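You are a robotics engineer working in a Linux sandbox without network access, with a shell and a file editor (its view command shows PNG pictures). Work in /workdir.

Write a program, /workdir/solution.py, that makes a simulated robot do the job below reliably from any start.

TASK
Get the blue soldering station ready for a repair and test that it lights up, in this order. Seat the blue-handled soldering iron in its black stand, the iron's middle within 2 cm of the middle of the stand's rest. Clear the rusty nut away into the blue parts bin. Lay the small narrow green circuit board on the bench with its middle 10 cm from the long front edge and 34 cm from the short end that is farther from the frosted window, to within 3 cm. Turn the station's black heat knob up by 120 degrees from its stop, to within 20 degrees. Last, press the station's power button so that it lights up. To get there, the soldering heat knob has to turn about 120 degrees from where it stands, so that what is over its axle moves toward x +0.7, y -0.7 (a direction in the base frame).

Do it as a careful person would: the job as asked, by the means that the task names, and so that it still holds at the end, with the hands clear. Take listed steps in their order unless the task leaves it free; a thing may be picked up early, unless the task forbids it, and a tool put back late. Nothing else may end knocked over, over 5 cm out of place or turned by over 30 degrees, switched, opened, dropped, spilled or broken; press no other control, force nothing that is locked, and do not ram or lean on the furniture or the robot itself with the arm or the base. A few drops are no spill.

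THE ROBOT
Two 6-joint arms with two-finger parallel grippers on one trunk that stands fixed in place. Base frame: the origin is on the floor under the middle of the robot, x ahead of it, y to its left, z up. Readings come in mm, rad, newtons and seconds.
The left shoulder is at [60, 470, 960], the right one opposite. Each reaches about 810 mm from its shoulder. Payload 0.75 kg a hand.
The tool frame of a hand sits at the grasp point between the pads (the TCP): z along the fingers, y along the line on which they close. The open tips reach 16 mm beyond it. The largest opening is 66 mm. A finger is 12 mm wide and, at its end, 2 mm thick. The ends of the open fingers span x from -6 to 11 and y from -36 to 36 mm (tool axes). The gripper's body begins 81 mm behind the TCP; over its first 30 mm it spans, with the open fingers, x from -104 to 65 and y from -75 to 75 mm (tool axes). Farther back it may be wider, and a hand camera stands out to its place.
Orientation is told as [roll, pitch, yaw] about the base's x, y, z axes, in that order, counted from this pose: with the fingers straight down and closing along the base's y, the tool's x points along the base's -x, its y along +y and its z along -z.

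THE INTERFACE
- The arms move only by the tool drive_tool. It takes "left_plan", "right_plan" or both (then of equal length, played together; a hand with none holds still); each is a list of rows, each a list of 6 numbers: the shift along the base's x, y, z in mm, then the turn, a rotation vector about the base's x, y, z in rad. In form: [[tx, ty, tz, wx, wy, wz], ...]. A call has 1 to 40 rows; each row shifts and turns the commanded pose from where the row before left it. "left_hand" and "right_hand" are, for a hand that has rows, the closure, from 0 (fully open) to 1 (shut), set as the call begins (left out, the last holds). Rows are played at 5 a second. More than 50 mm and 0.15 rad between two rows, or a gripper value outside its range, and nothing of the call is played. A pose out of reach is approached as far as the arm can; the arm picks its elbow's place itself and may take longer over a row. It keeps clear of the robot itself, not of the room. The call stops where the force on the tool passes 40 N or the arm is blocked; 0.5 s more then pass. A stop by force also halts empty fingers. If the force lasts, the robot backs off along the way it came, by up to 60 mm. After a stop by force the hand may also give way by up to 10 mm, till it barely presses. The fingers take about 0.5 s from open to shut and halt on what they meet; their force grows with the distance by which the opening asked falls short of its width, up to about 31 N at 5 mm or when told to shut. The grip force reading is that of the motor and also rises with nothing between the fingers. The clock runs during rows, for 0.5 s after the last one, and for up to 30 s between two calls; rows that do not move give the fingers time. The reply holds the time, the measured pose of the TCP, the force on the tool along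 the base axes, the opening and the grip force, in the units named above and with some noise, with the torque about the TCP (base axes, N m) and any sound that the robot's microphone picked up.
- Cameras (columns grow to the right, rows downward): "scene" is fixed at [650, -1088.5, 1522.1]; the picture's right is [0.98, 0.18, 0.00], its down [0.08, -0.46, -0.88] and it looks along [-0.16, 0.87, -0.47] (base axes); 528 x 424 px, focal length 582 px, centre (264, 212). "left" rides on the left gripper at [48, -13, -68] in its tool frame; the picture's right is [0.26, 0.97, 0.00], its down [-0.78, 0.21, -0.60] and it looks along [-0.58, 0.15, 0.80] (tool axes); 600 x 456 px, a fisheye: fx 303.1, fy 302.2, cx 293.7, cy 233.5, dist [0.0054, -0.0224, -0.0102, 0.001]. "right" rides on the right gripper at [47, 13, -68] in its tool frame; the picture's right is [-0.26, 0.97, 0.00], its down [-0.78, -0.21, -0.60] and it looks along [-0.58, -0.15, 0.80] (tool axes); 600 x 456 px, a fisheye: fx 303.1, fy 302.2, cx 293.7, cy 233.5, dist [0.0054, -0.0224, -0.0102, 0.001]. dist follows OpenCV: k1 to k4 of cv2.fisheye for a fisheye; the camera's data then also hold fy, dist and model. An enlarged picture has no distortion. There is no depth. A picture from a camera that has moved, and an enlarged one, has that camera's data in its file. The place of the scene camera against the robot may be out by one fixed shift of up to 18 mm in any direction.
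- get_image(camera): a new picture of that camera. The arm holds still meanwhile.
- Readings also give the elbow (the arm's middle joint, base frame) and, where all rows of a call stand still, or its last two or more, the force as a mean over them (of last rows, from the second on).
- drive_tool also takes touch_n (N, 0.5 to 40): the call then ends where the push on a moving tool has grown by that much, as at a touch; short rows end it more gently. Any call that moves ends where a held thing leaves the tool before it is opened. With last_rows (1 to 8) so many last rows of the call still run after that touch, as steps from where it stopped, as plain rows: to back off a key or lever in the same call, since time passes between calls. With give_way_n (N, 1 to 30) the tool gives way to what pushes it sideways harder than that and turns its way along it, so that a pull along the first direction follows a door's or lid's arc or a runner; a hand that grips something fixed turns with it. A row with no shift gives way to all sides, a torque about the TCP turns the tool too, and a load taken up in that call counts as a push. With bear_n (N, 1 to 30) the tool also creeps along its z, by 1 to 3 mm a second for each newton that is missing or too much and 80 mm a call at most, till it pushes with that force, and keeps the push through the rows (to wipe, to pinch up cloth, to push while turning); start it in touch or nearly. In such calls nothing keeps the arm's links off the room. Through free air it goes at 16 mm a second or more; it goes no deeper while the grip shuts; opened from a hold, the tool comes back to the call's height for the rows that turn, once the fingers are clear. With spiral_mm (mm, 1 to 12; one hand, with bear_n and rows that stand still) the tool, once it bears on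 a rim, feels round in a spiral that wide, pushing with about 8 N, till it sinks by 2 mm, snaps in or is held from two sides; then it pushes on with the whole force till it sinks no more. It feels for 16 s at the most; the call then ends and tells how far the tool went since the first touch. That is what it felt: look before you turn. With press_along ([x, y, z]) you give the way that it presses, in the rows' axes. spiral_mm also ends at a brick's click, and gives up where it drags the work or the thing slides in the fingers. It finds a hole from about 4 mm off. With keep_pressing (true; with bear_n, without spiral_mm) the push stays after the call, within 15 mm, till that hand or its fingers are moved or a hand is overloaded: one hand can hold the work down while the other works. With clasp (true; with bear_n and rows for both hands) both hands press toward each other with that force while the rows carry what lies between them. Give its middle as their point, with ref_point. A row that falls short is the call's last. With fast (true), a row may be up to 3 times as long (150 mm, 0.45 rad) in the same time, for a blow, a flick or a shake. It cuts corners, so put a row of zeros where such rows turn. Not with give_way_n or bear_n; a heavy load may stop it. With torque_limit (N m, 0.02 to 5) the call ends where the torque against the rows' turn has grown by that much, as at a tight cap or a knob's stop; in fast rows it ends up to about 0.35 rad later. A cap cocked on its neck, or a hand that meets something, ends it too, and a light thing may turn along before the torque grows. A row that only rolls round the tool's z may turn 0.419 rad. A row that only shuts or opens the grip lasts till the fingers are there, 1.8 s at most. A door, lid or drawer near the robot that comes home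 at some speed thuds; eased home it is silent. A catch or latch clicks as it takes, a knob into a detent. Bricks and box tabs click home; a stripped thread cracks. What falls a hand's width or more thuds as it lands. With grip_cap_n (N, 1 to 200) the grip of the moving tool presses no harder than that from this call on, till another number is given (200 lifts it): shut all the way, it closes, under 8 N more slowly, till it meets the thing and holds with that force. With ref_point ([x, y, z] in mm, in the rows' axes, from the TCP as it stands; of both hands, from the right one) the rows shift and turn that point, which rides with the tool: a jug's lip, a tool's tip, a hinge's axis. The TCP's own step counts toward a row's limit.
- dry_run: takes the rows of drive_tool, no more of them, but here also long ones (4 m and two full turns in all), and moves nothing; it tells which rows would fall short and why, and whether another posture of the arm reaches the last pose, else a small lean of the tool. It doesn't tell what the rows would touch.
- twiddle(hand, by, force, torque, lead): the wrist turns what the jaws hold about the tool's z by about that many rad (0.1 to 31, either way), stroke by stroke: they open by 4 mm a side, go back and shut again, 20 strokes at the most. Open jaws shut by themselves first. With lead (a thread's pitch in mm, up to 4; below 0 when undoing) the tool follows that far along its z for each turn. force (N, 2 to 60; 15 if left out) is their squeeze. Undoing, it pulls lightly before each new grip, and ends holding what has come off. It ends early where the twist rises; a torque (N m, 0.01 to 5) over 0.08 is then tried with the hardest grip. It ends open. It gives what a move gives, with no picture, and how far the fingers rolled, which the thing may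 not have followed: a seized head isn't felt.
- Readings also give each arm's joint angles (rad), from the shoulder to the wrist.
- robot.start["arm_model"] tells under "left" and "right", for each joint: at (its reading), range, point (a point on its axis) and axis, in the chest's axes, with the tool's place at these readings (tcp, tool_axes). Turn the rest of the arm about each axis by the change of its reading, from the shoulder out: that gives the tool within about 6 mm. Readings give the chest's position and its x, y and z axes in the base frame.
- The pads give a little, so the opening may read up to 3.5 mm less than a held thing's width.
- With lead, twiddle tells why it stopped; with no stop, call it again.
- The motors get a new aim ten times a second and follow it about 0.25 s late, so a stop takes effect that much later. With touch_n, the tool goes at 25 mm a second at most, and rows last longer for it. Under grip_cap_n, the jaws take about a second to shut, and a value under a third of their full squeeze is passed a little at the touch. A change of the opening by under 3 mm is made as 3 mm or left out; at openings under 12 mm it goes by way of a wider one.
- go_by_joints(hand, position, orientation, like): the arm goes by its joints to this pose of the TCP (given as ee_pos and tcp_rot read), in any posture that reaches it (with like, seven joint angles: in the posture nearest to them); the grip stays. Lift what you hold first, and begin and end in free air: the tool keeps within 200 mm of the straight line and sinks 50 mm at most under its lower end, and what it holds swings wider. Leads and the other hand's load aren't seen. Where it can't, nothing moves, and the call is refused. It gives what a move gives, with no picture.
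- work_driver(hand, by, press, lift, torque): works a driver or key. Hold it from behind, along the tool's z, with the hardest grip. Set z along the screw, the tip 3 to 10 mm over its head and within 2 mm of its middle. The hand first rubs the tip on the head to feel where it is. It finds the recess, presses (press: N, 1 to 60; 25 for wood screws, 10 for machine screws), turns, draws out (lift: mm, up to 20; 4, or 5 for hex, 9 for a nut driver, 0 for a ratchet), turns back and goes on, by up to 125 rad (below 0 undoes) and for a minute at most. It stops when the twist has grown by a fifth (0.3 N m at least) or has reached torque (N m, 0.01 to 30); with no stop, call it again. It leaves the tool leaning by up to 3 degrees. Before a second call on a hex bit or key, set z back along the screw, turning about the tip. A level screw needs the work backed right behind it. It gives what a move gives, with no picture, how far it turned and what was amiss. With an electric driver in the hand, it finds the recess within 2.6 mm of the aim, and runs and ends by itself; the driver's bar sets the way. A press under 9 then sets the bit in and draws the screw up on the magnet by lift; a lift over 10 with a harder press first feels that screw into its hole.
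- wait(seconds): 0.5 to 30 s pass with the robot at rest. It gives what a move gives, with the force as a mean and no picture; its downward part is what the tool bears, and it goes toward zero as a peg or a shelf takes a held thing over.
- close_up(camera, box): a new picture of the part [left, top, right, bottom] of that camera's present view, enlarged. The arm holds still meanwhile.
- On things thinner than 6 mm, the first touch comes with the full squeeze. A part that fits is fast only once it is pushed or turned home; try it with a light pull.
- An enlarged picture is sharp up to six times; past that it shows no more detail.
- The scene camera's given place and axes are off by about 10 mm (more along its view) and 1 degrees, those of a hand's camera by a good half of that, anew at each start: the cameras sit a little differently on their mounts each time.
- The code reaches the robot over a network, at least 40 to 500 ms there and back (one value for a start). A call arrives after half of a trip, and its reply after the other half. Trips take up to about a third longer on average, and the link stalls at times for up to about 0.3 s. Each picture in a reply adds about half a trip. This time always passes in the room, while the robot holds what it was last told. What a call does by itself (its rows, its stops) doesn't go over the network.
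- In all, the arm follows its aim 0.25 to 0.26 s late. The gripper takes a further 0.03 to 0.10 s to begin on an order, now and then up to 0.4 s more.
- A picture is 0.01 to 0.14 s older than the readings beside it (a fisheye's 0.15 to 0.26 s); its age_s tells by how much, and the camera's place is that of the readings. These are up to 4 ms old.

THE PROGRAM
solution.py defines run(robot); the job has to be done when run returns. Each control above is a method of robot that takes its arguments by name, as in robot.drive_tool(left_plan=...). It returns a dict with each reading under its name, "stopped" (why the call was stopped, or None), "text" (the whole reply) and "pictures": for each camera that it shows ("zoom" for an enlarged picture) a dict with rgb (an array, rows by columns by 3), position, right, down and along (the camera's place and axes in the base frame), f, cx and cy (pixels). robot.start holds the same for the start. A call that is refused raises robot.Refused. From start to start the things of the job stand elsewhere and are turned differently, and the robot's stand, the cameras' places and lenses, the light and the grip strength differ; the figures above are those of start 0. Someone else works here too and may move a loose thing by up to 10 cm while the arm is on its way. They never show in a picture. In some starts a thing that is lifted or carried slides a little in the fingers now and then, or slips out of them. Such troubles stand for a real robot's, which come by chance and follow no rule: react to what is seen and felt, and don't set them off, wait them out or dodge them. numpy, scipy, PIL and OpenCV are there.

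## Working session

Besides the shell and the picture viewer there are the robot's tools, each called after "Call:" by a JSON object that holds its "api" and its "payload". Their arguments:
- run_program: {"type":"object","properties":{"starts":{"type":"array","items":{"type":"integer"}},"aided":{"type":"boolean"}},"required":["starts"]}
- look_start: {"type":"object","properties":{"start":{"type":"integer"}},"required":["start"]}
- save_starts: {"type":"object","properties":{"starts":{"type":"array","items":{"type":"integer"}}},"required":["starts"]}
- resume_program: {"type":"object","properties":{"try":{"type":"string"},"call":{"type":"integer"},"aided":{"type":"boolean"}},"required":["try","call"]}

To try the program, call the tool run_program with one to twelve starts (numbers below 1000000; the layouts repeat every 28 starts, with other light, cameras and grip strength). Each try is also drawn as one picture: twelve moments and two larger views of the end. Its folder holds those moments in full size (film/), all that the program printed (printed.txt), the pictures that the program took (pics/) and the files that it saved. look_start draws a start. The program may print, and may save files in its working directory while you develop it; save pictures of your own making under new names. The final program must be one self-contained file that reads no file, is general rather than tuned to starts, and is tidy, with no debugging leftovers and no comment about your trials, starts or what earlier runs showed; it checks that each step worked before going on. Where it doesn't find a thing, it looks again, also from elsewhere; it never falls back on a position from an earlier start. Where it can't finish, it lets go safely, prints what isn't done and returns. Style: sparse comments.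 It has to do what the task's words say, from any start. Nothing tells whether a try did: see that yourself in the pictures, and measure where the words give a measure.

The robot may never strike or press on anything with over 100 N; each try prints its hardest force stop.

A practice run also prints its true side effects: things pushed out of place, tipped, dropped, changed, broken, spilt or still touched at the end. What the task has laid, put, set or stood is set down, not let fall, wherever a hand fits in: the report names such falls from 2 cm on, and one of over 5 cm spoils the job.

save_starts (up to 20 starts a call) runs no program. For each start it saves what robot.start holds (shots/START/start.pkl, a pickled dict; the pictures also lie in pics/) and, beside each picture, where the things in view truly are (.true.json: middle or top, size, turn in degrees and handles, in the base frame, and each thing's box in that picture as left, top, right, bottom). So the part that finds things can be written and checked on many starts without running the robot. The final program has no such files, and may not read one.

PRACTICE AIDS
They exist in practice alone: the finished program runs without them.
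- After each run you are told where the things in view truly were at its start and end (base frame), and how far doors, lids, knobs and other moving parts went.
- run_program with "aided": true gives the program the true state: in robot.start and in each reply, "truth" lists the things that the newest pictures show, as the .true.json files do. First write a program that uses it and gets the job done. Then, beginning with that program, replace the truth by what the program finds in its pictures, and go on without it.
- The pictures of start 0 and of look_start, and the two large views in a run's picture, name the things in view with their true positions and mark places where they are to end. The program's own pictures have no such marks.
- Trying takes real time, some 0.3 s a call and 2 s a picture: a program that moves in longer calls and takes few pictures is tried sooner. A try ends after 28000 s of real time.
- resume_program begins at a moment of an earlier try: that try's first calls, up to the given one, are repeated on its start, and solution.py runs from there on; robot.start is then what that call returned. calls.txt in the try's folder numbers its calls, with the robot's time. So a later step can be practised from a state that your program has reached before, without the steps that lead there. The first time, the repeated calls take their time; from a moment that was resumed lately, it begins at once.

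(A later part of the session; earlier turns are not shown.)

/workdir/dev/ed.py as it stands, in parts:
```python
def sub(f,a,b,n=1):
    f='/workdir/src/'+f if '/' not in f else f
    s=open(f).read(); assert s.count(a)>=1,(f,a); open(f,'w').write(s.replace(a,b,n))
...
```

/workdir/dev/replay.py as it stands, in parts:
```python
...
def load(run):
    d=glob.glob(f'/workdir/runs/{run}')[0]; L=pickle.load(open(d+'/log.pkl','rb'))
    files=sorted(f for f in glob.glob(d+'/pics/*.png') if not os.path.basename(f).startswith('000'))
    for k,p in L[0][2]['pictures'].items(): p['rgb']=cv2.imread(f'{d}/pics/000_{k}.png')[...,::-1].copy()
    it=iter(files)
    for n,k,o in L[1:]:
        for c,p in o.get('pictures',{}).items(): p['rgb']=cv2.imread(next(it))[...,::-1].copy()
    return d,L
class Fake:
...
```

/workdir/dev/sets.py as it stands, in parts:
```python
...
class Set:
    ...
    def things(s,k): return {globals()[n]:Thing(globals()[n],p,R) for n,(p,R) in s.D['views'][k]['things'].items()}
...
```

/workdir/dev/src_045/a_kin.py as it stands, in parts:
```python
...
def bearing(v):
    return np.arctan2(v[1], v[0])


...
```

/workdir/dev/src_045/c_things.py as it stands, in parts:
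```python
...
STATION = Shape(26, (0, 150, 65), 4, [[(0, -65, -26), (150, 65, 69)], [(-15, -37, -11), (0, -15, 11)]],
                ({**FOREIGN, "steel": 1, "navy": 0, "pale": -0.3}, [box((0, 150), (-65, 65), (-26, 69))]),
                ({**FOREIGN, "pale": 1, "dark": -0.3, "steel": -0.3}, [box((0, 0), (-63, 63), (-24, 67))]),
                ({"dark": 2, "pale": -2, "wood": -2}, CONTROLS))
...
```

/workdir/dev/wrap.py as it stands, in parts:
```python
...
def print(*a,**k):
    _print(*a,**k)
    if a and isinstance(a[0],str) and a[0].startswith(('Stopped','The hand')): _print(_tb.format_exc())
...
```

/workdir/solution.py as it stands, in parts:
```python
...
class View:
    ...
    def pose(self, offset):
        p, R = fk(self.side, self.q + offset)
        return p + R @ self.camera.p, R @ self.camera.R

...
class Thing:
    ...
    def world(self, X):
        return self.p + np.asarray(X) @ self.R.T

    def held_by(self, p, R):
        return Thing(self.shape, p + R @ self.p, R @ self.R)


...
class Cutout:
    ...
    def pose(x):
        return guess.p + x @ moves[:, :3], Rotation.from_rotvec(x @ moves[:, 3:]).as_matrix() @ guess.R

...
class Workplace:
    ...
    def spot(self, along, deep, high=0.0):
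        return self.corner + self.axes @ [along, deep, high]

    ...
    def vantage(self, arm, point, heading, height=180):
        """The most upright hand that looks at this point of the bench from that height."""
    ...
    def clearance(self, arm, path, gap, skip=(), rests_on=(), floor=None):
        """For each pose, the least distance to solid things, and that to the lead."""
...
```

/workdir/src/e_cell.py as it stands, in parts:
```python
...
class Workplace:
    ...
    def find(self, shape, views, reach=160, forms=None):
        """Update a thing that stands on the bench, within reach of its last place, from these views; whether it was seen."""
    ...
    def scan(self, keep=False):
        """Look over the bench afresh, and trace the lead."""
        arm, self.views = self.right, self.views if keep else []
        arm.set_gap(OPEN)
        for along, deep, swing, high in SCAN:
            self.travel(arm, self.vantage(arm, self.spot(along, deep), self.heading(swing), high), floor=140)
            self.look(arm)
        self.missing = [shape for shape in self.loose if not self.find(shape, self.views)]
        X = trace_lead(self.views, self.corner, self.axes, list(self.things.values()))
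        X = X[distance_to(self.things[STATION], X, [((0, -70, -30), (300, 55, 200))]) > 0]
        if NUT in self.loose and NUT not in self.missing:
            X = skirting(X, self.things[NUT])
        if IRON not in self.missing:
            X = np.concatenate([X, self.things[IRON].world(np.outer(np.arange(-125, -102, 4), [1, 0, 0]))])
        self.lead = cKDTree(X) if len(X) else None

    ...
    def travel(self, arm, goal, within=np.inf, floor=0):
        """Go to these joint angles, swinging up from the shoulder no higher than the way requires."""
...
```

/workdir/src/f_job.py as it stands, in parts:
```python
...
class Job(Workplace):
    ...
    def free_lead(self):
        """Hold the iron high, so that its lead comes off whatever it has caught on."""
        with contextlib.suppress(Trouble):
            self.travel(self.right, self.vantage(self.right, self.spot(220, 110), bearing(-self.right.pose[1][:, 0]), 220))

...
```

```bash
cd /workdir && sed -n 1,250p src/c_things.py
```

```text
# ---------------------------------------------------------------- finding things

def colours(view):
    red, blue, light = view.red, view.blue, view.light
    bluish = (blue - red > np.where(light < -1, 0.75, 0.52)) & (blue > 0.22) & (light > -2)
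    grey = (np.abs(red + 0.1) < 0.2) & (np.abs(blue - 0.18) < 0.27) & ~view.wood & ~bluish
    brown = (red > 0.08) & (blue < 0.2) & (light < -0.55) & (light > -2)
    ground = cv2.morphologyEx(light, cv2.MORPH_OPEN, np.ones((9, 9)))
    return {"glint": grey & (light > ground + 0.4) & (ground < -0.8), "wood": view.wood,
            "green": (red < -0.3) & (blue < 0.12), "brown": brown,
            "steel": bluish & (blue < 0.26 - 0.7 * red), "navy": bluish & (blue >= 0.26 - 0.7 * red),
            "dark": (grey & (light < -0.6) | (light <= -2)) & ~brown, "pale": grey & (light >= -0.6)}


def box(x, y, z):
    return np.array(list(itertools.product(x, y, z)), float)


def rod(sections, n=12):
    """A round body along x, from (x, radius) pairs."""
    angles = np.arange(n) * 2 * np.pi / n
    return np.array([(x, r * np.cos(a), r * np.sin(a)) for x, r in sections for a in angles])


def mirrored(corners):
    return [np.array(corners, float) * [1, s, 1] for s in (-1, 1)]


class Shape:
    """Convex parts, each with a score for every colour that may show where it appears."""

    def __init__(self, height, footprint, turns, solids, *layers, sides=1, detail=160, kind=None):
        self.kind = kind or self
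        self.height, self.footprint, self.turns, self.sides, self.detail = height, np.array(footprint, float), turns, sides, detail
        self.solids = np.array(solids, float)
        self.scores = [scores for scores, _ in layers]
        self.parts = [(k + 1, part) for k, (_, parts) in enumerate(layers) for part in parts]
        self.corners = np.concatenate([part for _, part in self.parts])
        self.middle = np.array([self.footprint[:2].mean(), 0, 0])
        self.radius = np.linalg.norm(self.corners - self.middle, axis=1).max()
        self.bounds = self.corners.min(0), self.corners.max(0)


FOREIGN = {"wood": -1, "pale": -1, "green": -1, "brown": -1, "steel": -1, "navy": -1}
V_PLATES = [[(x + t, y, z) for t in (-2, 2) for y, z in ((0, -22), (22, -22), (22, 17), (0, -4))] for x in (-29, 26)]

IRON = Shape(11, (-101, 15, 10), 2, [[(-101, -11, -11), (15, 11, 11)], [(15, -4, -4), (103, 4, 4)]],
             ({**FOREIGN, "steel": 1, "navy": 0, "pale": -0.3},
              [rod([(-101, 5), (-89, 10), (5, 10)]), rod([(5, 10), (11, 11.5), (15, 11.5)])]),
             ({"dark": 1.5, "wood": -1, "steel": -1}, [rod([(-114, 2.5), (-103, 2.5)], 6)]))
STAND = Shape(31, (-46, 104, 35), 2,
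              [[(-46, -35, -31), (104, 35, -21)], [(-31, -22, -21), (-27, 22, 18)], [(24, -22, -21), (28, 22, 18)]],
              ({**FOREIGN, "dark": 1, "glint": -2, "steel": 0, "brown": 0}, [box((-46, 104), (-35, 35), (-31, -21))]),
              ({**FOREIGN, "dark": 1, "glint": 8, "wood": -2.5, "pale": -0.3, "steel": 0, "brown": 0},
               [half for plate in V_PLATES for half in mirrored(plate)]))
NUT = Shape(6, (-11, 11, 11), 1, [[(-11, -11, -6), (11, 11, 6)]],
            ({**FOREIGN, "brown": 1, "dark": 0.3, "pale": 0.3}, [rod([(-6, 12), (6, 12)], 6)[:, [1, 2, 0]]]), sides=6)
BOARD = Shape(3.5, (-42, 42, 10), 1, [[(-42.5, -10, -3.5), (42.5, 10, 3.5)]],
              ({**FOREIGN, "green": 1, "pale": 0.3}, [box((-42.5, 42.5), (-10, 10), (1.5, 3.5))]), sides=2)
# How these two may lie after a fall.
NUT_ON_EDGE = Shape(10.5, (-11, 11, 6), 1, [[(-12, -6, -10.5), (12, 6, 10.5)]],
                    (NUT.scores[0], [NUT.corners @ rx(np.pi / 2)]), sides=2, kind=NUT)
BOARD_UPTURNED = Shape(3.5, BOARD.footprint, 1, BOARD.solids,
                       ({**FOREIGN, "brown": 1.2, "pale": 0}, [box((-42.5, 42.5), (-10, 10), (-3.5, -2))]),
                       ({**FOREIGN, "brown": 1, "dark": 0.5}, [box((-36, 36), (-5.5, 5.5), (0, 2))]), sides=2, kind=BOARD)
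BOARD_ON_EDGE = Shape(12, (-42, 42, 2), 1, [[(-42.5, -3.5, -10), (42.5, 3.5, 10)]],
                      ({**FOREIGN, "brown": 3, "green": 1, "dark": 0.3, "pale": 0.3, "wood": -0.5},
                       [box((-42.5, 42.5), (-1, 1), (-10, 10))]), sides=2, kind=BOARD)
BIN = Shape(62, (-117, 117, 75), 2,
            [[(-117, -75, -62), (117, 75, -59)], [(-117, -75, -62), (117, -68, 63)], [(-117, 68, -62), (117, 75, 63)],
             [(-117, -75, -62), (-110, 75, 63)], [(110, -75, -62), (117, 75, 63)]],
            ({**FOREIGN, "navy": 1, "steel": 0.2, "pale": -0.15, "dark": 0.2},
             [box((-113, 113), (-71, 71), (-62, 0)), box((-116, -112), (-75, 75), (0, 63)),
              *mirrored([(x, y, z) for y in (70, 75) for x, z in ((-113, 0), (113, 0), (116, 63), (-116, 63))])]))
DISPLAY = (-10.3, 44.7), (29, 49.6)
CONTROLS = [rod([(-15.5, 10.5), (0, 10.5)], 24) + [0, -26, 0], rod([(-3, 8.3), (0, 8.3)], 24) + [0, 34, 0], box((0, 0), *DISPLAY)]
STATION = Shape(26, (0, 150, 65), 4, [[(0, -65, -26), (150, 65, 69)], [(-15, -37, -11), (0, -15, 11)]],
                ({**FOREIGN, "steel": 1, "navy": 0, "pale": -0.3}, [box((0, 150), (-65, 65), (-26, 69))]),
                ({**FOREIGN, "pale": 1, "dark": -0.3, "steel": -0.3}, [box((0, 0), (-63, 63), (-24, 67))]),
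                ({"dark": 2, "pale": -2, "wood": -2}, CONTROLS))
PANEL = Shape(26, (0, 0, 65), 1, STATION.solids, ({"dark": 1, "brown": 1, "glint": 1, "pale": -1, "wood": -1}, CONTROLS), detail=480)


class Thing:
    def __init__(self, shape, p, R, score=0.0, quality=0.0, seen=0.0):
        self.shape, self.p, self.R = shape, np.asarray(p, float), R
        self.score, self.quality, self.seen = score, quality, seen

    def world(self, X):
        return self.p + np.asarray(X) @ self.R.T

    def held_by(self, p, R):
        return Thing(self.shape, p + R @ self.p, R @ self.R)


def evidence(view, scores):
    return (sum(view.colours[name] * np.float32(score) for name, score in scores.items()) * view.seen).astype(np.float32)


class Cutout:
    """A view's evidence for a shape, redrawn without distortion around the place where it is expected."""

    def __init__(self, view, shape, centre):
        distance, size = np.linalg.norm(centre - view.p), shape.detail
        z = (centre - view.p) / distance
        x = unit(np.cross(view.R[:, 1], z))
        reach = np.tan(min(np.arcsin(min((1.1 * shape.radius + 15) / distance, 1)), 1.1))
        self.p, self.R, self.f, self.size = view.p, np.c_[x, np.cross(z, x), z], size / 2 / reach, size
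        self.weight = (distance / self.f) ** 2 * 200 / max(distance, 120)
        grid = (np.arange(size) - size / 2) / self.f
        px = view.pixel(view.p + np.dstack(np.meshgrid(grid, grid, [1.0])) @ self.R.T).astype(np.float32)
        layers = [evidence(view, scores) for scores in shape.scores] + [view.seen.astype(np.float32)]
        *self.layers, self.seen = [cv2.remap(layer, px, None, cv2.INTER_LINEAR) for layer in layers]

    def draw(self, shape, p, R):
        label = np.zeros((self.size, self.size), np.uint8)
        for layer, part in shape.parts:
            X = (part @ R.T + p - self.p) @ self.R
            px = X[:, :2] / np.maximum(X[:, 2:], 10) * self.f + self.size / 2
            cv2.fillConvexPoly(label, cv2.convexHull((px * 16).astype(np.int32)), layer, shift=4)
        return label

    def score(self, shape, p, R):
        label = self.draw(shape, p, R)
        return self.weight * sum(layer[label == k + 1].sum() for k, layer in enumerate(self.layers))


def fit(guess, views, moves=None, first_step=8.0):
    """Shift and turn a thing till its outline fits the views. Each move is a shift and a turn, for about 1 mm."""
    shape = guess.shape
    if moves is None:
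        spin = 1.5 / shape.radius * UP
        moves = [[*guess.R[:, 0], 0, 0, 0], [*guess.R[:, 1], 0, 0, 0], [*np.cross(guess.R @ shape.middle, spin), *spin]]
    moves = np.array(moves, float)
    cutouts = [Cutout(view, shape, guess.world(shape.middle)) for view in views]
    cutouts = [c for c in cutouts if c.seen[c.draw(shape, guess.p, guess.R) > 0].any()]

    def pose(x):
        return guess.p + x @ moves[:, :3], Rotation.from_rotvec(x @ moves[:, 3:]).as_matrix() @ guess.R

    def score(x):
        return sum(c.score(shape, *pose(x)) for c in cutouts)

    x, step = np.zeros(len(moves)), first_step
    best, ways = score(x), [np.array(w) for w in itertools.product((-1, 0, 1), repeat=len(moves)) if 0 < np.abs(w).sum() < 3]
    for _ in range(40):
        before = best
        for way in ways:
            value = score(x + step * way)
            if value > best:
                best, x = value, x + step * way
        step /= 1 if best > before else 2
        if step < 0.4:
            break
    if first_step > 2 and np.abs(x).max() > 6:
        # Scores can be compared only where the cutouts are centred on the things.
        return fit(Thing(shape, *pose(x)), views, moves, 2.0)
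    shown = [(c, c.seen[c.draw(shape, *pose(x)) > 0]) for c in cutouts]
    area = sum(c.weight * seen.sum() for c, seen in shown)
    return Thing(shape, *pose(x), best, best / (area + 1e-6), max([seen.mean() for _, seen in shown if seen.size], default=0))


def settled(iron, views):
    """The iron refitted with every freedom but its roll."""
    shifts = [[*axis, 0, 0, 0] for axis in iron.R.T]
    return fit(iron, views, shifts + [[*np.cross(axis, 0.9 * iron.R[:, 0]), *axis / 50] for axis in iron.R.T[1:]], 2.0)


def streak(view, iron):
    """How clearly a straight bright line shows where the iron's shaft would be."""
    side = unit(np.cross(iron.R[:, 0], view.p - iron.p))
    X = iron.p + np.arange(22, 76)[:, None, None] * iron.R[:, 0] + np.linspace(-10, 10, 41)[:, None] * side
    rows = cv2.remap(view.light, view.pixel(X).astype(np.float32), None, cv2.INTER_LINEAR)
    rows = rows[view.sample(view.seen, X[:, 10:31]).all(1)]
    if len(rows) < 15:
        return 0.02
    across = np.median(rows, 0)
    return max(across[k] - max(across[k - 8:k].min(), across[k + 1:k + 9].min()) for k in range(12, 29))


def reverse(thing, views):
    return fit(Thing(thing.shape, thing.world(2 * thing.shape.middle), thing.R @ rz(np.pi)), views, first_step=4.0)


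def headed(iron, views):
    """The iron, or its reverse if the shaft shows at the other end."""
    return max(iron, reverse(iron, views), key=lambda iron: max(streak(view, iron) for view in views) + 2 * iron.quality)


def fit_raised(old, stand, views):
    """The iron on or beside its stand. One picture does not tell its height, so then it keeps the one it had."""
    fits = [fit(Thing(IRON, old.p, rz(bearing(old.R[:, 0])) @ ry(-np.arcsin(old.R[2, 0]))), views, first_step=4.0)]
    if len(views) == 1:
        return fits[0]
    lying = stand.R @ rz(np.pi * (stand.R[:, 0] @ old.R[:, 0] < 0))
    for ahead, dip in ((40, 0.1), (22, -0.3)):
        R = lying @ ry(dip)
        lever = ahead * R[:, 0]
        moves = [[*R[:, 0], 0, 0, 0]] + [[*np.cross(axis, lever) / 50, *axis / 50] for axis in (R[:, 1], UP)]
        fits.append(fit(Thing(IRON, stand.p + lying @ [-28, 0, 9] + lever, R), views, moves, 4.0))
    return settled(max(fits, key=lambda iron: iron.score), views)


def plan_grid(cell, height):
    axes = [MAP_ORIGIN[i] + np.arange(0, MAP_SIZE[i], cell) for i in (0, 1)]
    return np.dstack(np.meshgrid(*axes, [height]))


def search(shape, views, allowed, height, tries=3):
    """The best fit among the places where the plan view at that height resembles the shape's footprint."""
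    cell = 2 if shape.radius < 100 else 4
    X = plan_grid(cell, TOP + height)
    votes = sum(view.sample(evidence(view, shape.scores[0]), X) for view in views)
    plan = (votes / (0.3 + sum(view.sample(view.seen, X) * 1.0 for view in views))).astype(np.float32)
    back, front, side = shape.footprint
    length = (front - back) / 2
    span = np.arange(-(n := int(np.hypot(length, side) + 14) // cell), n + 1) * cell
    yaws, maps = np.arange(0, np.pi, np.pi / 24 if shape.sides < 6 else np.pi), []
    for yaw in yaws:
        local = np.abs(np.dstack(np.meshgrid(span, span)) @ rz(yaw)[:2, :2]) - [length, side]
        inner, ring = local.max(2) <= 0, (local.max(2) > 3) & (local.max(2) < 13)
        maps.append(cv2.filter2D(plan + 1, -1, inner / inner.sum() - 0.8 * ring / ring.sum()))
    strength, found = np.max(maps, 0) * allowed(X), []
    for _ in range(tries):
        at = np.unravel_index(strength.argmax(), strength.shape)
        if strength[at] < 0.3:
            break
        yaw = yaws[np.argmax([m[at] for m in maps])]
        turned = [rz(yaw + 2 * np.pi * k / shape.turns) for k in range(shape.turns)] + [rz(yaw + np.pi / 6)] * (len(yaws) == 1)
        fits = [fit(Thing(shape, [*(X[at] - R @ shape.middle)[:2], TOP + shape.height], R), views) for R in turned]
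        best = max(fits, key=lambda thing: thing.score)
        found.append((best.quality + strength[at], best))
        if found[-1][0] > 1.9:
            break
        strength[np.linalg.norm(X - X[at], axis=2) < length + 10] = 0
    return max(found, key=lambda pair: pair[0], default=(0, None))[1]


def find_bench(views, station):
    """The corner nearest to the robot, and axes along the long front edge, into the depth and up."""
    X = plan_grid(2, TOP)
    wood = np.sum([view.sample(morph(view.wood & view.seen, cv2.MORPH_OPEN, 5), X) for view in views], 0)
    floor = np.sum([view.sample(morph(view.colours["pale"] & view.seen, cv2.MORPH_OPEN, 5), X) for view in views], 0)
    # The bench's side and its shelf are of wood too, but where they show, some other view sees the floor.
    rim = X[morph((wood > 0) & (floor == 0), cv2.MORPH_OPEN, 9) & morph(floor > 0, cv2.MORPH_DILATE, 7)]
    core = X[morph(wood - 2 * floor >= 3, cv2.MORPH_OPEN, 21)]

    def edge(normal):
```

```bash
cd /workdir && LEAD=1 SC=0.9 python3 dev/replay.py 050_start1166 82 84 86 88 90 93 2>&1 | tail -3; sed -n 275,370p src/c_things.py
```

```text
Stopped: 95. Not done: iron in its stand, nut in the bin, circuit board in its place, heat knob turned up, station switched on.
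The hand is not clear: 96.
    out = []
    for low, high in thing.shape.solids if solids is None else solids:
        beyond = np.maximum(low - local, local - high)
        out.append(np.linalg.norm(np.maximum(beyond, 0), axis=-1) + np.minimum(beyond.max(-1), 0))
    return np.min(out, 0)


def outline(view, things, with_solids=False):
    mask = np.zeros(view.seen.shape, np.uint8)
    for thing in things:
        for part in [part for _, part in thing.shape.parts] + [box(*solid.T) for solid in thing.shape.solids if with_solids]:
            px = view.pixel(thing.world(wire(part)))
            if np.abs(px).max() < 1200:
                cv2.fillConvexPoly(mask, cv2.convexHull(px.astype(np.int32)), 1)
    return mask > 0


def without(view, things):
    """The view with these things blanked out."""
    view = copy.copy(view)
    view.seen = view.seen & ~(morph(outline(view, things, True), cv2.MORPH_DILATE, 13) & ~view.wood)
    return view


def lead_marks(view, things):
    """For each pixel, the angle to the middle of the nearest thin dark line, and that to anything dark or hidden."""
    bright = np.where(view.seen, view.light + np.maximum(view.blue, 0), -3).astype(np.float32)
    around = cv2.morphologyEx(bright, cv2.MORPH_CLOSE, cv2.getStructuringElement(cv2.MORPH_ELLIPSE, (21, 21)))
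    thin = (bright < around - 0.4) & (bright < -0.45) & (view.light < -0.78)
    black = [Thing(PANEL, t.p, t.R) if t.shape is STATION else t for t in things if t.shape not in (IRON, BOARD, BIN)]
    thin &= view.seen & ~view.colours["green"] & ~view.colours["brown"] & ~morph(outline(view, black), cv2.MORPH_DILATE, 5)
    depth = blur(cv2.distanceTransform(thin.astype(np.uint8), cv2.DIST_L2, 3), 0.8)
    middle = thin & (depth > cv2.dilate(depth, np.ones((5, 5))) - 0.6)
    return [cv2.distanceTransform((~mask).astype(np.uint8), cv2.DIST_L2, 3) / view.camera.f[0]
            for mask in (middle, thin | (bright < -0.7))]


def thinned(X):
    for _ in range(2):
        X = np.array([X[near].mean(0) for near in cKDTree(X).query_ball_point(X, 10)])
    return X


def bridges(X):
    """Curves between the strands' ends that face each other; the lead does not show where it touches a dark thing."""
    ends, curves = [], [X[:0]]
    for point, near in zip(X, cKDTree(X).query_ball_point(X, 18)):
        rays = [unit(point - other) for other in X[near] if np.linalg.norm(point - other) > 7]
        if rays and np.linalg.norm(np.mean(rays, 0)) > 0.9 and all(np.linalg.norm(point - end) > 2 for end, _ in ends):
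            ends.append((point, unit(np.mean(rays, 0))))
    t = np.linspace(0, 1, 13)[:, None]
    for (a, from_a), (b, from_b) in itertools.combinations(ends, 2):
        length = np.linalg.norm(b - a)
        if length < 60 and min(from_a @ (b - a), from_b @ (a - b)) > 0.6 * length:
            curves.append(a + t * t * (3 - 2 * t) * (b - a) + length * t * (1 - t) * ((1 - t) * from_a + t * from_b))
    return np.concatenate(curves)


def joined(X):
    """The points that form long strands, with the short gaps between them filled."""
    links = minimum_spanning_tree(cKDTree(X).sparse_distance_matrix(cKDTree(X), 46)).tocoo()
    label = connected_components(links, directed=False)[1]
    long = np.isin(label, [k for k in np.unique(label) if np.linalg.norm(np.ptp(X[label == k], axis=0)) > 45])
    gaps = long[links.row] & (links.data > 8)
    return np.concatenate([X[long], bridges(X[long]), *np.linspace(X[links.row[gaps]], X[links.col[gaps]], 9)[1:-1]])


def skirting(X, nut):
    """The lead's points, with those that would lie in the nut moved out beside it."""
    outward = (X - nut.p) * [1, 1, 0]
    distance = np.linalg.norm(outward, axis=1, keepdims=True) + 1e-9
    return X + outward / distance * np.maximum(0, 13 - distance) * (X[:, 2:] < TOP + 25)


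def trace_lead(views, corner, axes, things):
    """Points that look like a thin dark line from several places, like nothing else from any, and explain those lines best."""
    grid = np.stack(np.meshgrid(np.arange(-80, 420, 4.0), np.arange(-80, 420, 4.0), np.arange(-38, 150, 4.0)), -1)
    X = (corner + grid[(grid[..., 2] > 0) | (grid[..., :2].min(-1) < 0)] @ axes.T).astype(np.float32)
    marks = [lead_marks(view, things) for view in views]
    for view, (_, blocked) in zip(views, marks):
        X = X[view.sample(blocked * view.wood, X) * np.linalg.norm(X - view.p, axis=1) < 3.5]
    X = X[np.min([distance_to(thing, X) for thing in things], 0) > 2]
    hits, sight, denied = [], np.zeros(X.shape), False
    for view, (line, blocked) in zip(views, marks):
        reach = np.linalg.norm(X - view.p, axis=1)
        hits.append(np.maximum(0, 1 - ((1 - view.sample(1 - line, X)) * reach / 4.5) ** 2))
        denied |= ~np.any([hidden_by(thing, view.p, X) for thing in things], 0) & (view.sample(blocked, X) * reach > 3.5)
        sight += hits[-1][:, None] * (X - view.p) / reach[:, None]
    votes = np.sum(hits, 0)
    keep = ~denied & (votes > 1.4) & (np.linalg.norm(sight, axis=1) < 0.985 * votes)
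    X, votes, wins = X[keep], votes[keep], 0
    for view, hit in zip(views, np.array(hits)[:, keep] > 0.3):
        best = np.zeros(view.seen.shape, np.float32)
        np.maximum.at(best, tuple(np.rint(view.pixel(X[hit])).astype(int).T[::-1]), votes[hit])
        wins += hit & (votes > view.sample(cv2.dilate(best, np.ones((7, 7))), X) - 0.35)
    return joined(thinned(X[wins >= 2])) if np.any(wins >= 2) else X[:0]
```

View /workdir/dev/a.png

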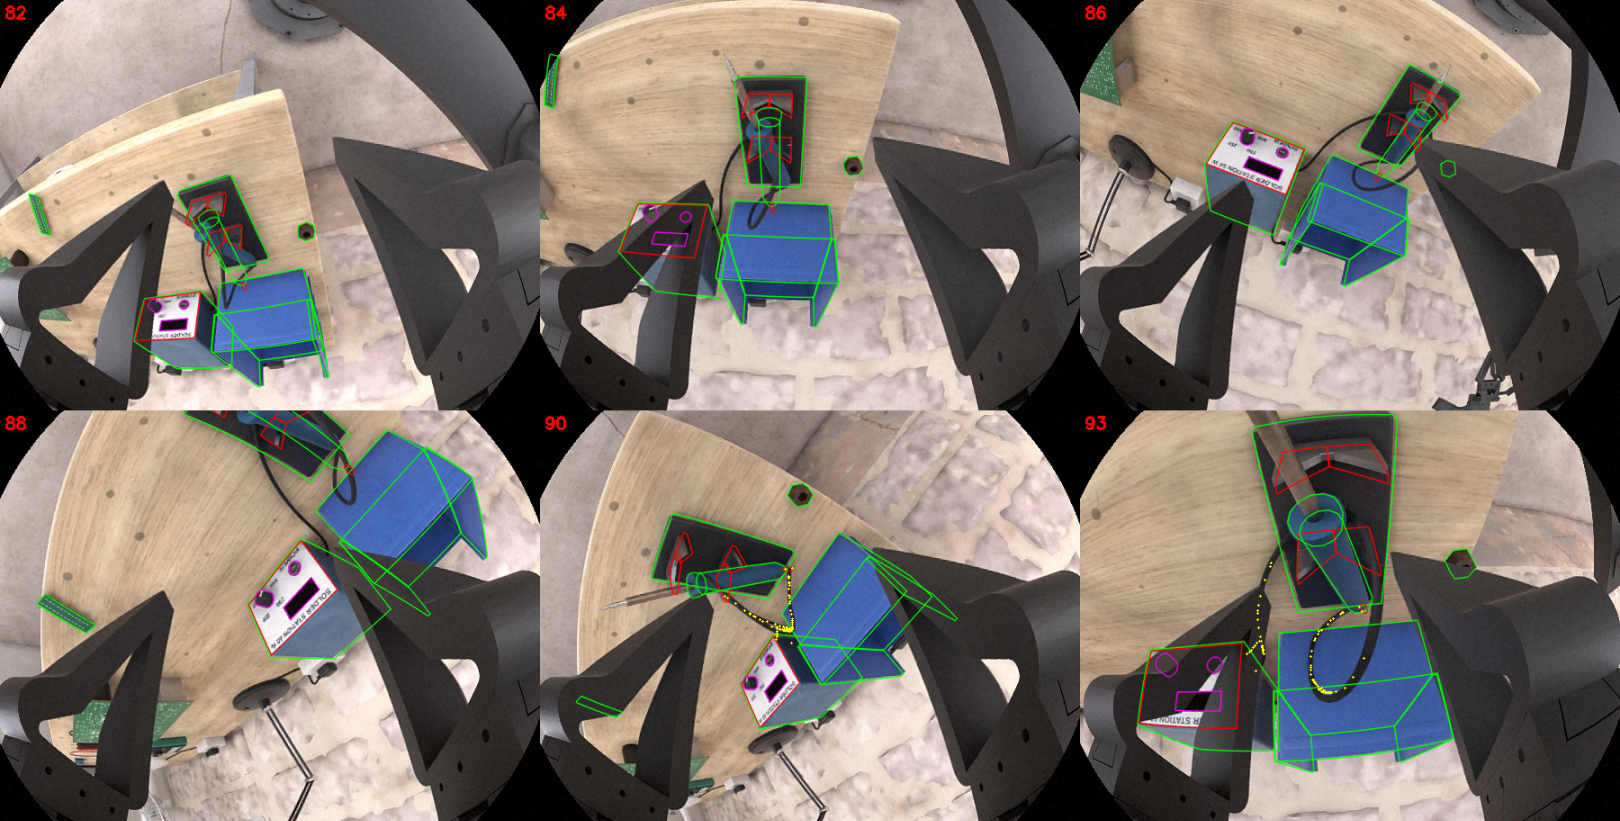

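```bash
cd /workdir && cat > dev/fl1.py <<'EOF'
import sys,glob,os,pickle; sys.path.insert(0,'/workdir/dev')
import numpy as np
from replay import load,Fake,End
np.set_printoptions(precision=0,suppress=True,linewidth=200)
class Done(BaseException): pass
for run in sys.argv[1:]:
    d,L=load(run); code=open(d+'/solution.py').read().split('# ===== practice')[0]
    N={}; exec(code,N); R=Fake(L); S=N['STATION']
    def fl(s):
        arm=s.right; port=s.things[S].world([25,65,-5])
        print(run,'port',(port-s.corner)@s.axes,'stand',(s.things[N['STAND']].p-s.corner)@s.axes,'grip',(arm.pose[0]-s.corner)@s.axes,'dist %.0f'%np.linalg.norm(arm.pose[0]-port),'dir',arm.load.held_by(*arm.pose).R[:,0]@s.axes*10)
        for a,b,h in ((220,110,220),(220,170,200),(200,190,190),(180,190,200)):
            try: q=s.vantage(arm,s.spot(a,b),N['bearing'](-arm.pose[1][:,0]),h)
            except N['Trouble']: print('   ',a,b,h,'no'); continue
            p,Rr=N['fk']('right',q); t=arm.load.held_by(p,Rr)
            print('   ',a,b,h,'tcp',(p-s.corner)@s.axes,'dist %.0f'%np.linalg.norm(p-port),'tail',(t.world([-115,0,0])-s.corner)@s.axes,'%.0f'%np.linalg.norm(t.world([-115,0,0])-port),'tip',(t.world([103,0,0])-s.corner)@s.axes,'clear',s.clearance(arm,[q],arm.gap)[0],flush=True)
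        raise Done
    N['Job'].free_lead=fl
    try: N['run'](R)
    except (End,Done): pass
EOF
(python3 dev/fl1.py 050_start1166 044_start1143 044_start1150 044_start1151 > /tmp/f1.txt 2>&1 &) ; python3 dev/fl1.py 036_start1131 032_start1104 031_start1020 2>&1; sleep 20; cat /tmp/f1.txt
```

```text
Stopped: 71. Not done: iron in its stand, nut in the bin, circuit board in its place, heat knob turned up, station switched on.
032_start1104 port [213. 306.  21.] stand [213. 116.  31.] grip [206. 134.  52.] dist 175 dir [-1. -9.  3.]
    220 110 220 tcp [211.  45. 216.] dist 326 tail [213. 142. 162.] 217 tip [210. -56. 253.] clear [115.]
    220 170 200 tcp [208.  87. 194.] dist 279 tail [211. 190. 151.] 175 tip [207. -17. 221.] clear [101.]
    200 190 190 tcp [191. 110. 184.] dist 256 tail [193. 213. 141.] 154 tip [190.   6. 210.] clear [83.]
    180 190 200 tcp [173. 106. 194.] dist 267 tail [174. 209. 151.] 167 tip [172.   2. 220.] clear [82.]
031_start1020 port [211. 308.  21.] stand [212. 119.  31.] grip [208. 130.  53.] dist 180 dir [-1. -9.  3.]
    220 110 220 tcp [210.  45. 216.] dist 327 tail [214. 151. 186.] 228 tip [207. -62. 232.] clear [132.]
    220 170 200 tcp [208.  87. 194.] dist 280 tail [212. 196. 175.] 191 tip [204. -21. 199.] clear [117.]
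    200 190 190 tcp [190. 110. 184.] dist 257 tail [194. 219. 165.] 171 tip [187.   2. 189.] clear [87.]
    180 190 200 tcp [172. 106. 194.] dist 268 tail [175. 215. 176.] 184 tip [169.  -1. 198.] clear [88.]
050_start1166 port [211. 305.  21.] stand [113. 119.  31.] grip [119. 131.  51.] dist 199 dir [ 3. -9.  3.]
    220 110 220 tcp [217.  21. 214.] dist 344 tail [198. 114. 172.] 244 tip [242. -87. 244.] clear [136.]
    220 170 200 tcp [216.  64. 192.] dist 296 tail [197. 161. 159.] 201 tip [241. -47. 211.] clear [124.]
    200 190 190 tcp [198.  76. 181.] dist 280 tail [179. 175. 154.] 189 tip [223. -35. 194.] clear [109.]
    180 190 200 tcp [181.  71. 191.] dist 291 tail [161. 169. 164.] 204 tip [206. -40. 203.] clear [113.]
044_start1143 port [213. 311.  21.] stand [191.  78.  31.] grip [191.  73.  53.] dist 240 dir [9. 1. 3.]
    220 110 220 tcp [200. 107. 220.] dist 285 tail [ 84.  91. 216.] 321 tip [300. 122. 216.] clear [156.]
    220 170 200 tcp [197. 146. 199.] dist 243 tail [ 82. 130. 192.] 281 tip [298. 161. 198.] clear [131.]
    200 190 190 tcp [178. 157. 189.] dist 230 tail [ 62. 142. 181.] 277 tip [278. 172. 189.] clear [112.]
    180 190 200 tcp [159. 156. 199.] dist 242 tail [ 43. 140. 192.] 295 tip [259. 170. 198.] clear [114.]
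```

```bash
cd /workdir && diff -r dev/src_045 src; cat /tmp/f1.txt | tail -12; cat dev/ed.py
```

```text
diff -r dev/src_045/e_cell.py src/e_cell.py
335c335,336
<             stopped = arm.follow(min(routes, key=lambda route: route[0])[1], within)
---
>             path = min(routes, key=lambda route: route[0])[1]
>             stopped = arm.follow(self.sloped(arm, path) if arm.load and arm.load.shape is BOARD else path, within)
338a340,347
> 
>     def sloped(self, arm, path):
>         """The path, coming down as soon as the way is clear, so that a load that slips does not fall far."""
>         for k in range(len(path) // 2, len(path) - 1):
>             slope = arm.glide(path[k], path[-1], 20)
>             if np.min(self.clearance(arm, slope, arm.gap)) > 20:
>                 return path[:k + 1] + slope
>         return path
diff -r dev/src_045/f_job.py src/f_job.py
472c472,473
<             cost = np.hypot(du, dv) / 2 + np.linalg.norm(rotvec(R @ arm.pose[1].T)) + max(0, 20 - self.near_lead(Thing(BOARD, p, rz(yaw))))
---
>             twist = abs(nearest(arm.side, p, R)[5] - arm.q[5])
>             cost = np.hypot(du, dv) / 2 + twist + max(0, 20 - self.near_lead(Thing(BOARD, p, rz(yaw))))
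    200 190 190 tcp [178. 157. 189.] dist 230 tail [ 62. 142. 181.] 277 tip [278. 172. 189.] clear [112.]
    180 190 200 tcp [159. 156. 199.] dist 242 tail [ 43. 140. 192.] 295 tip [259. 170. 198.] clear [114.]
044_start1150 port [215. 305.  21.] stand [127.  44.  31.] grip [130.  49.  53.] dist 272 dir [  1. -10.   3.]
    220 110 220 tcp [214.  45. 216.] dist 325 tail [196. 153. 207.] 241 tip [233. -62. 212.] clear [143.]
    220 170 200 tcp [212.  87. 194.] dist 278 tail [194. 196. 196.] 208 tip [231. -19. 179.] clear [105.]
    200 190 190 tcp [193.  99. 183.] dist 263 tail [175. 207. 191.] 200 tip [212.  -5. 162.] clear [85.]
    180 190 200 tcp [175.  95. 193.] dist 274 tail [156. 203. 202.] 215 tip [194. -10. 172.] clear [89.]
044_start1151 port [213. 307.  21.] stand [185.  51.  31.] grip [188.  53.  54.] dist 257 dir [10. -1.  2.]
    220 110 220 tcp [200. 112. 220.] dist 279 tail [ 85. 124. 213.] 295 tip [302. 102. 213.] clear [157.]
    220 170 200 tcp [197. 151. 200.] dist 238 tail [ 82. 164. 193.] 259 tip [299. 142. 193.] clear [133.]
    200 190 190 tcp [177. 162. 190.] dist 225 tail [ 62. 175. 184.] 258 tip [279. 153. 183.] clear [117.]
    180 190 200 tcp [158. 160. 200.] dist 238 tail [ 43. 173. 194.] 277 tip [260. 151. 193.] clear [123.]
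def sub(f,a,b,n=1):
    f='/workdir/src/'+f if '/' not in f else f
    s=open(f).read(); assert s.count(a)>=1,(f,a); open(f,'w').write(s.replace(a,b,n))
def between(f,a,b,new):
    f='/workdir/src/'+f if '/' not in f else f
    s=open(f).read(); i=s.index(a); j=s.index(b,i+1) if b else len(s); open(f,'w').write(s[:i]+new+s[j:])
```

```bash
cd /workdir && python3 - <<'EOF'
import sys; sys.path.insert(0,'dev')
from ed import sub
sub('f_job.py','''        """Hold the iron high, so that its lead comes off whatever it has caught on."""
        with contextlib.suppress(Trouble):
            self.travel(self.right, self.vantage(self.right, self.spot(220, 110), bearing(-self.right.pose[1][:, 0]), 220))''',
'''        """Hold the iron high, so that its lead comes off what it has caught on, but too near the station to pull at that."""
        with contextlib.suppress(Trouble):
            self.travel(self.right, self.vantage(self.right, self.spot(200, 195), bearing(-self.right.pose[1][:, 0]), 190))''')
sub('e_cell.py','self.missing = [shape for shape in self.loose if not self.find(shape, self.views)]','self.missing = [shape for shape in (STATION, *self.loose) if not self.find(shape, self.views)]')
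EOF
dev/build.sh; diff -r dev/src_045 src | tail -20
```

```text
>         """The path, coming down as soon as the way is clear, so that a load that slips does not fall far."""
>         for k in range(len(path) // 2, len(path) - 1):
>             slope = arm.glide(path[k], path[-1], 20)
>             if np.min(self.clearance(arm, slope, arm.gap)) > 20:
>                 return path[:k + 1] + slope
>         return path
diff -r dev/src_045/f_job.py src/f_job.py
370c370
<         """Hold the iron high, so that its lead comes off whatever it has caught on."""
---
>         """Hold the iron high, so that its lead comes off what it has caught on, but too near the station to pull at that."""
372c372
<             self.travel(self.right, self.vantage(self.right, self.spot(220, 110), bearing(-self.right.pose[1][:, 0]), 220))
---
>             self.travel(self.right, self.vantage(self.right, self.spot(200, 195), bearing(-self.right.pose[1][:, 0]), 190))
472c472,473
<             cost = np.hypot(du, dv) / 2 + np.linalg.norm(rotvec(R @ arm.pose[1].T)) + max(0, 20 - self.near_lead(Thing(BOARD, p, rz(yaw))))
---
>             twist = abs(nearest(arm.side, p, R)[5] - arm.q[5])
>             cost = np.hypot(du, dv) / 2 + twist + max(0, 20 - self.near_lead(Thing(BOARD, p, rz(yaw))))
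```

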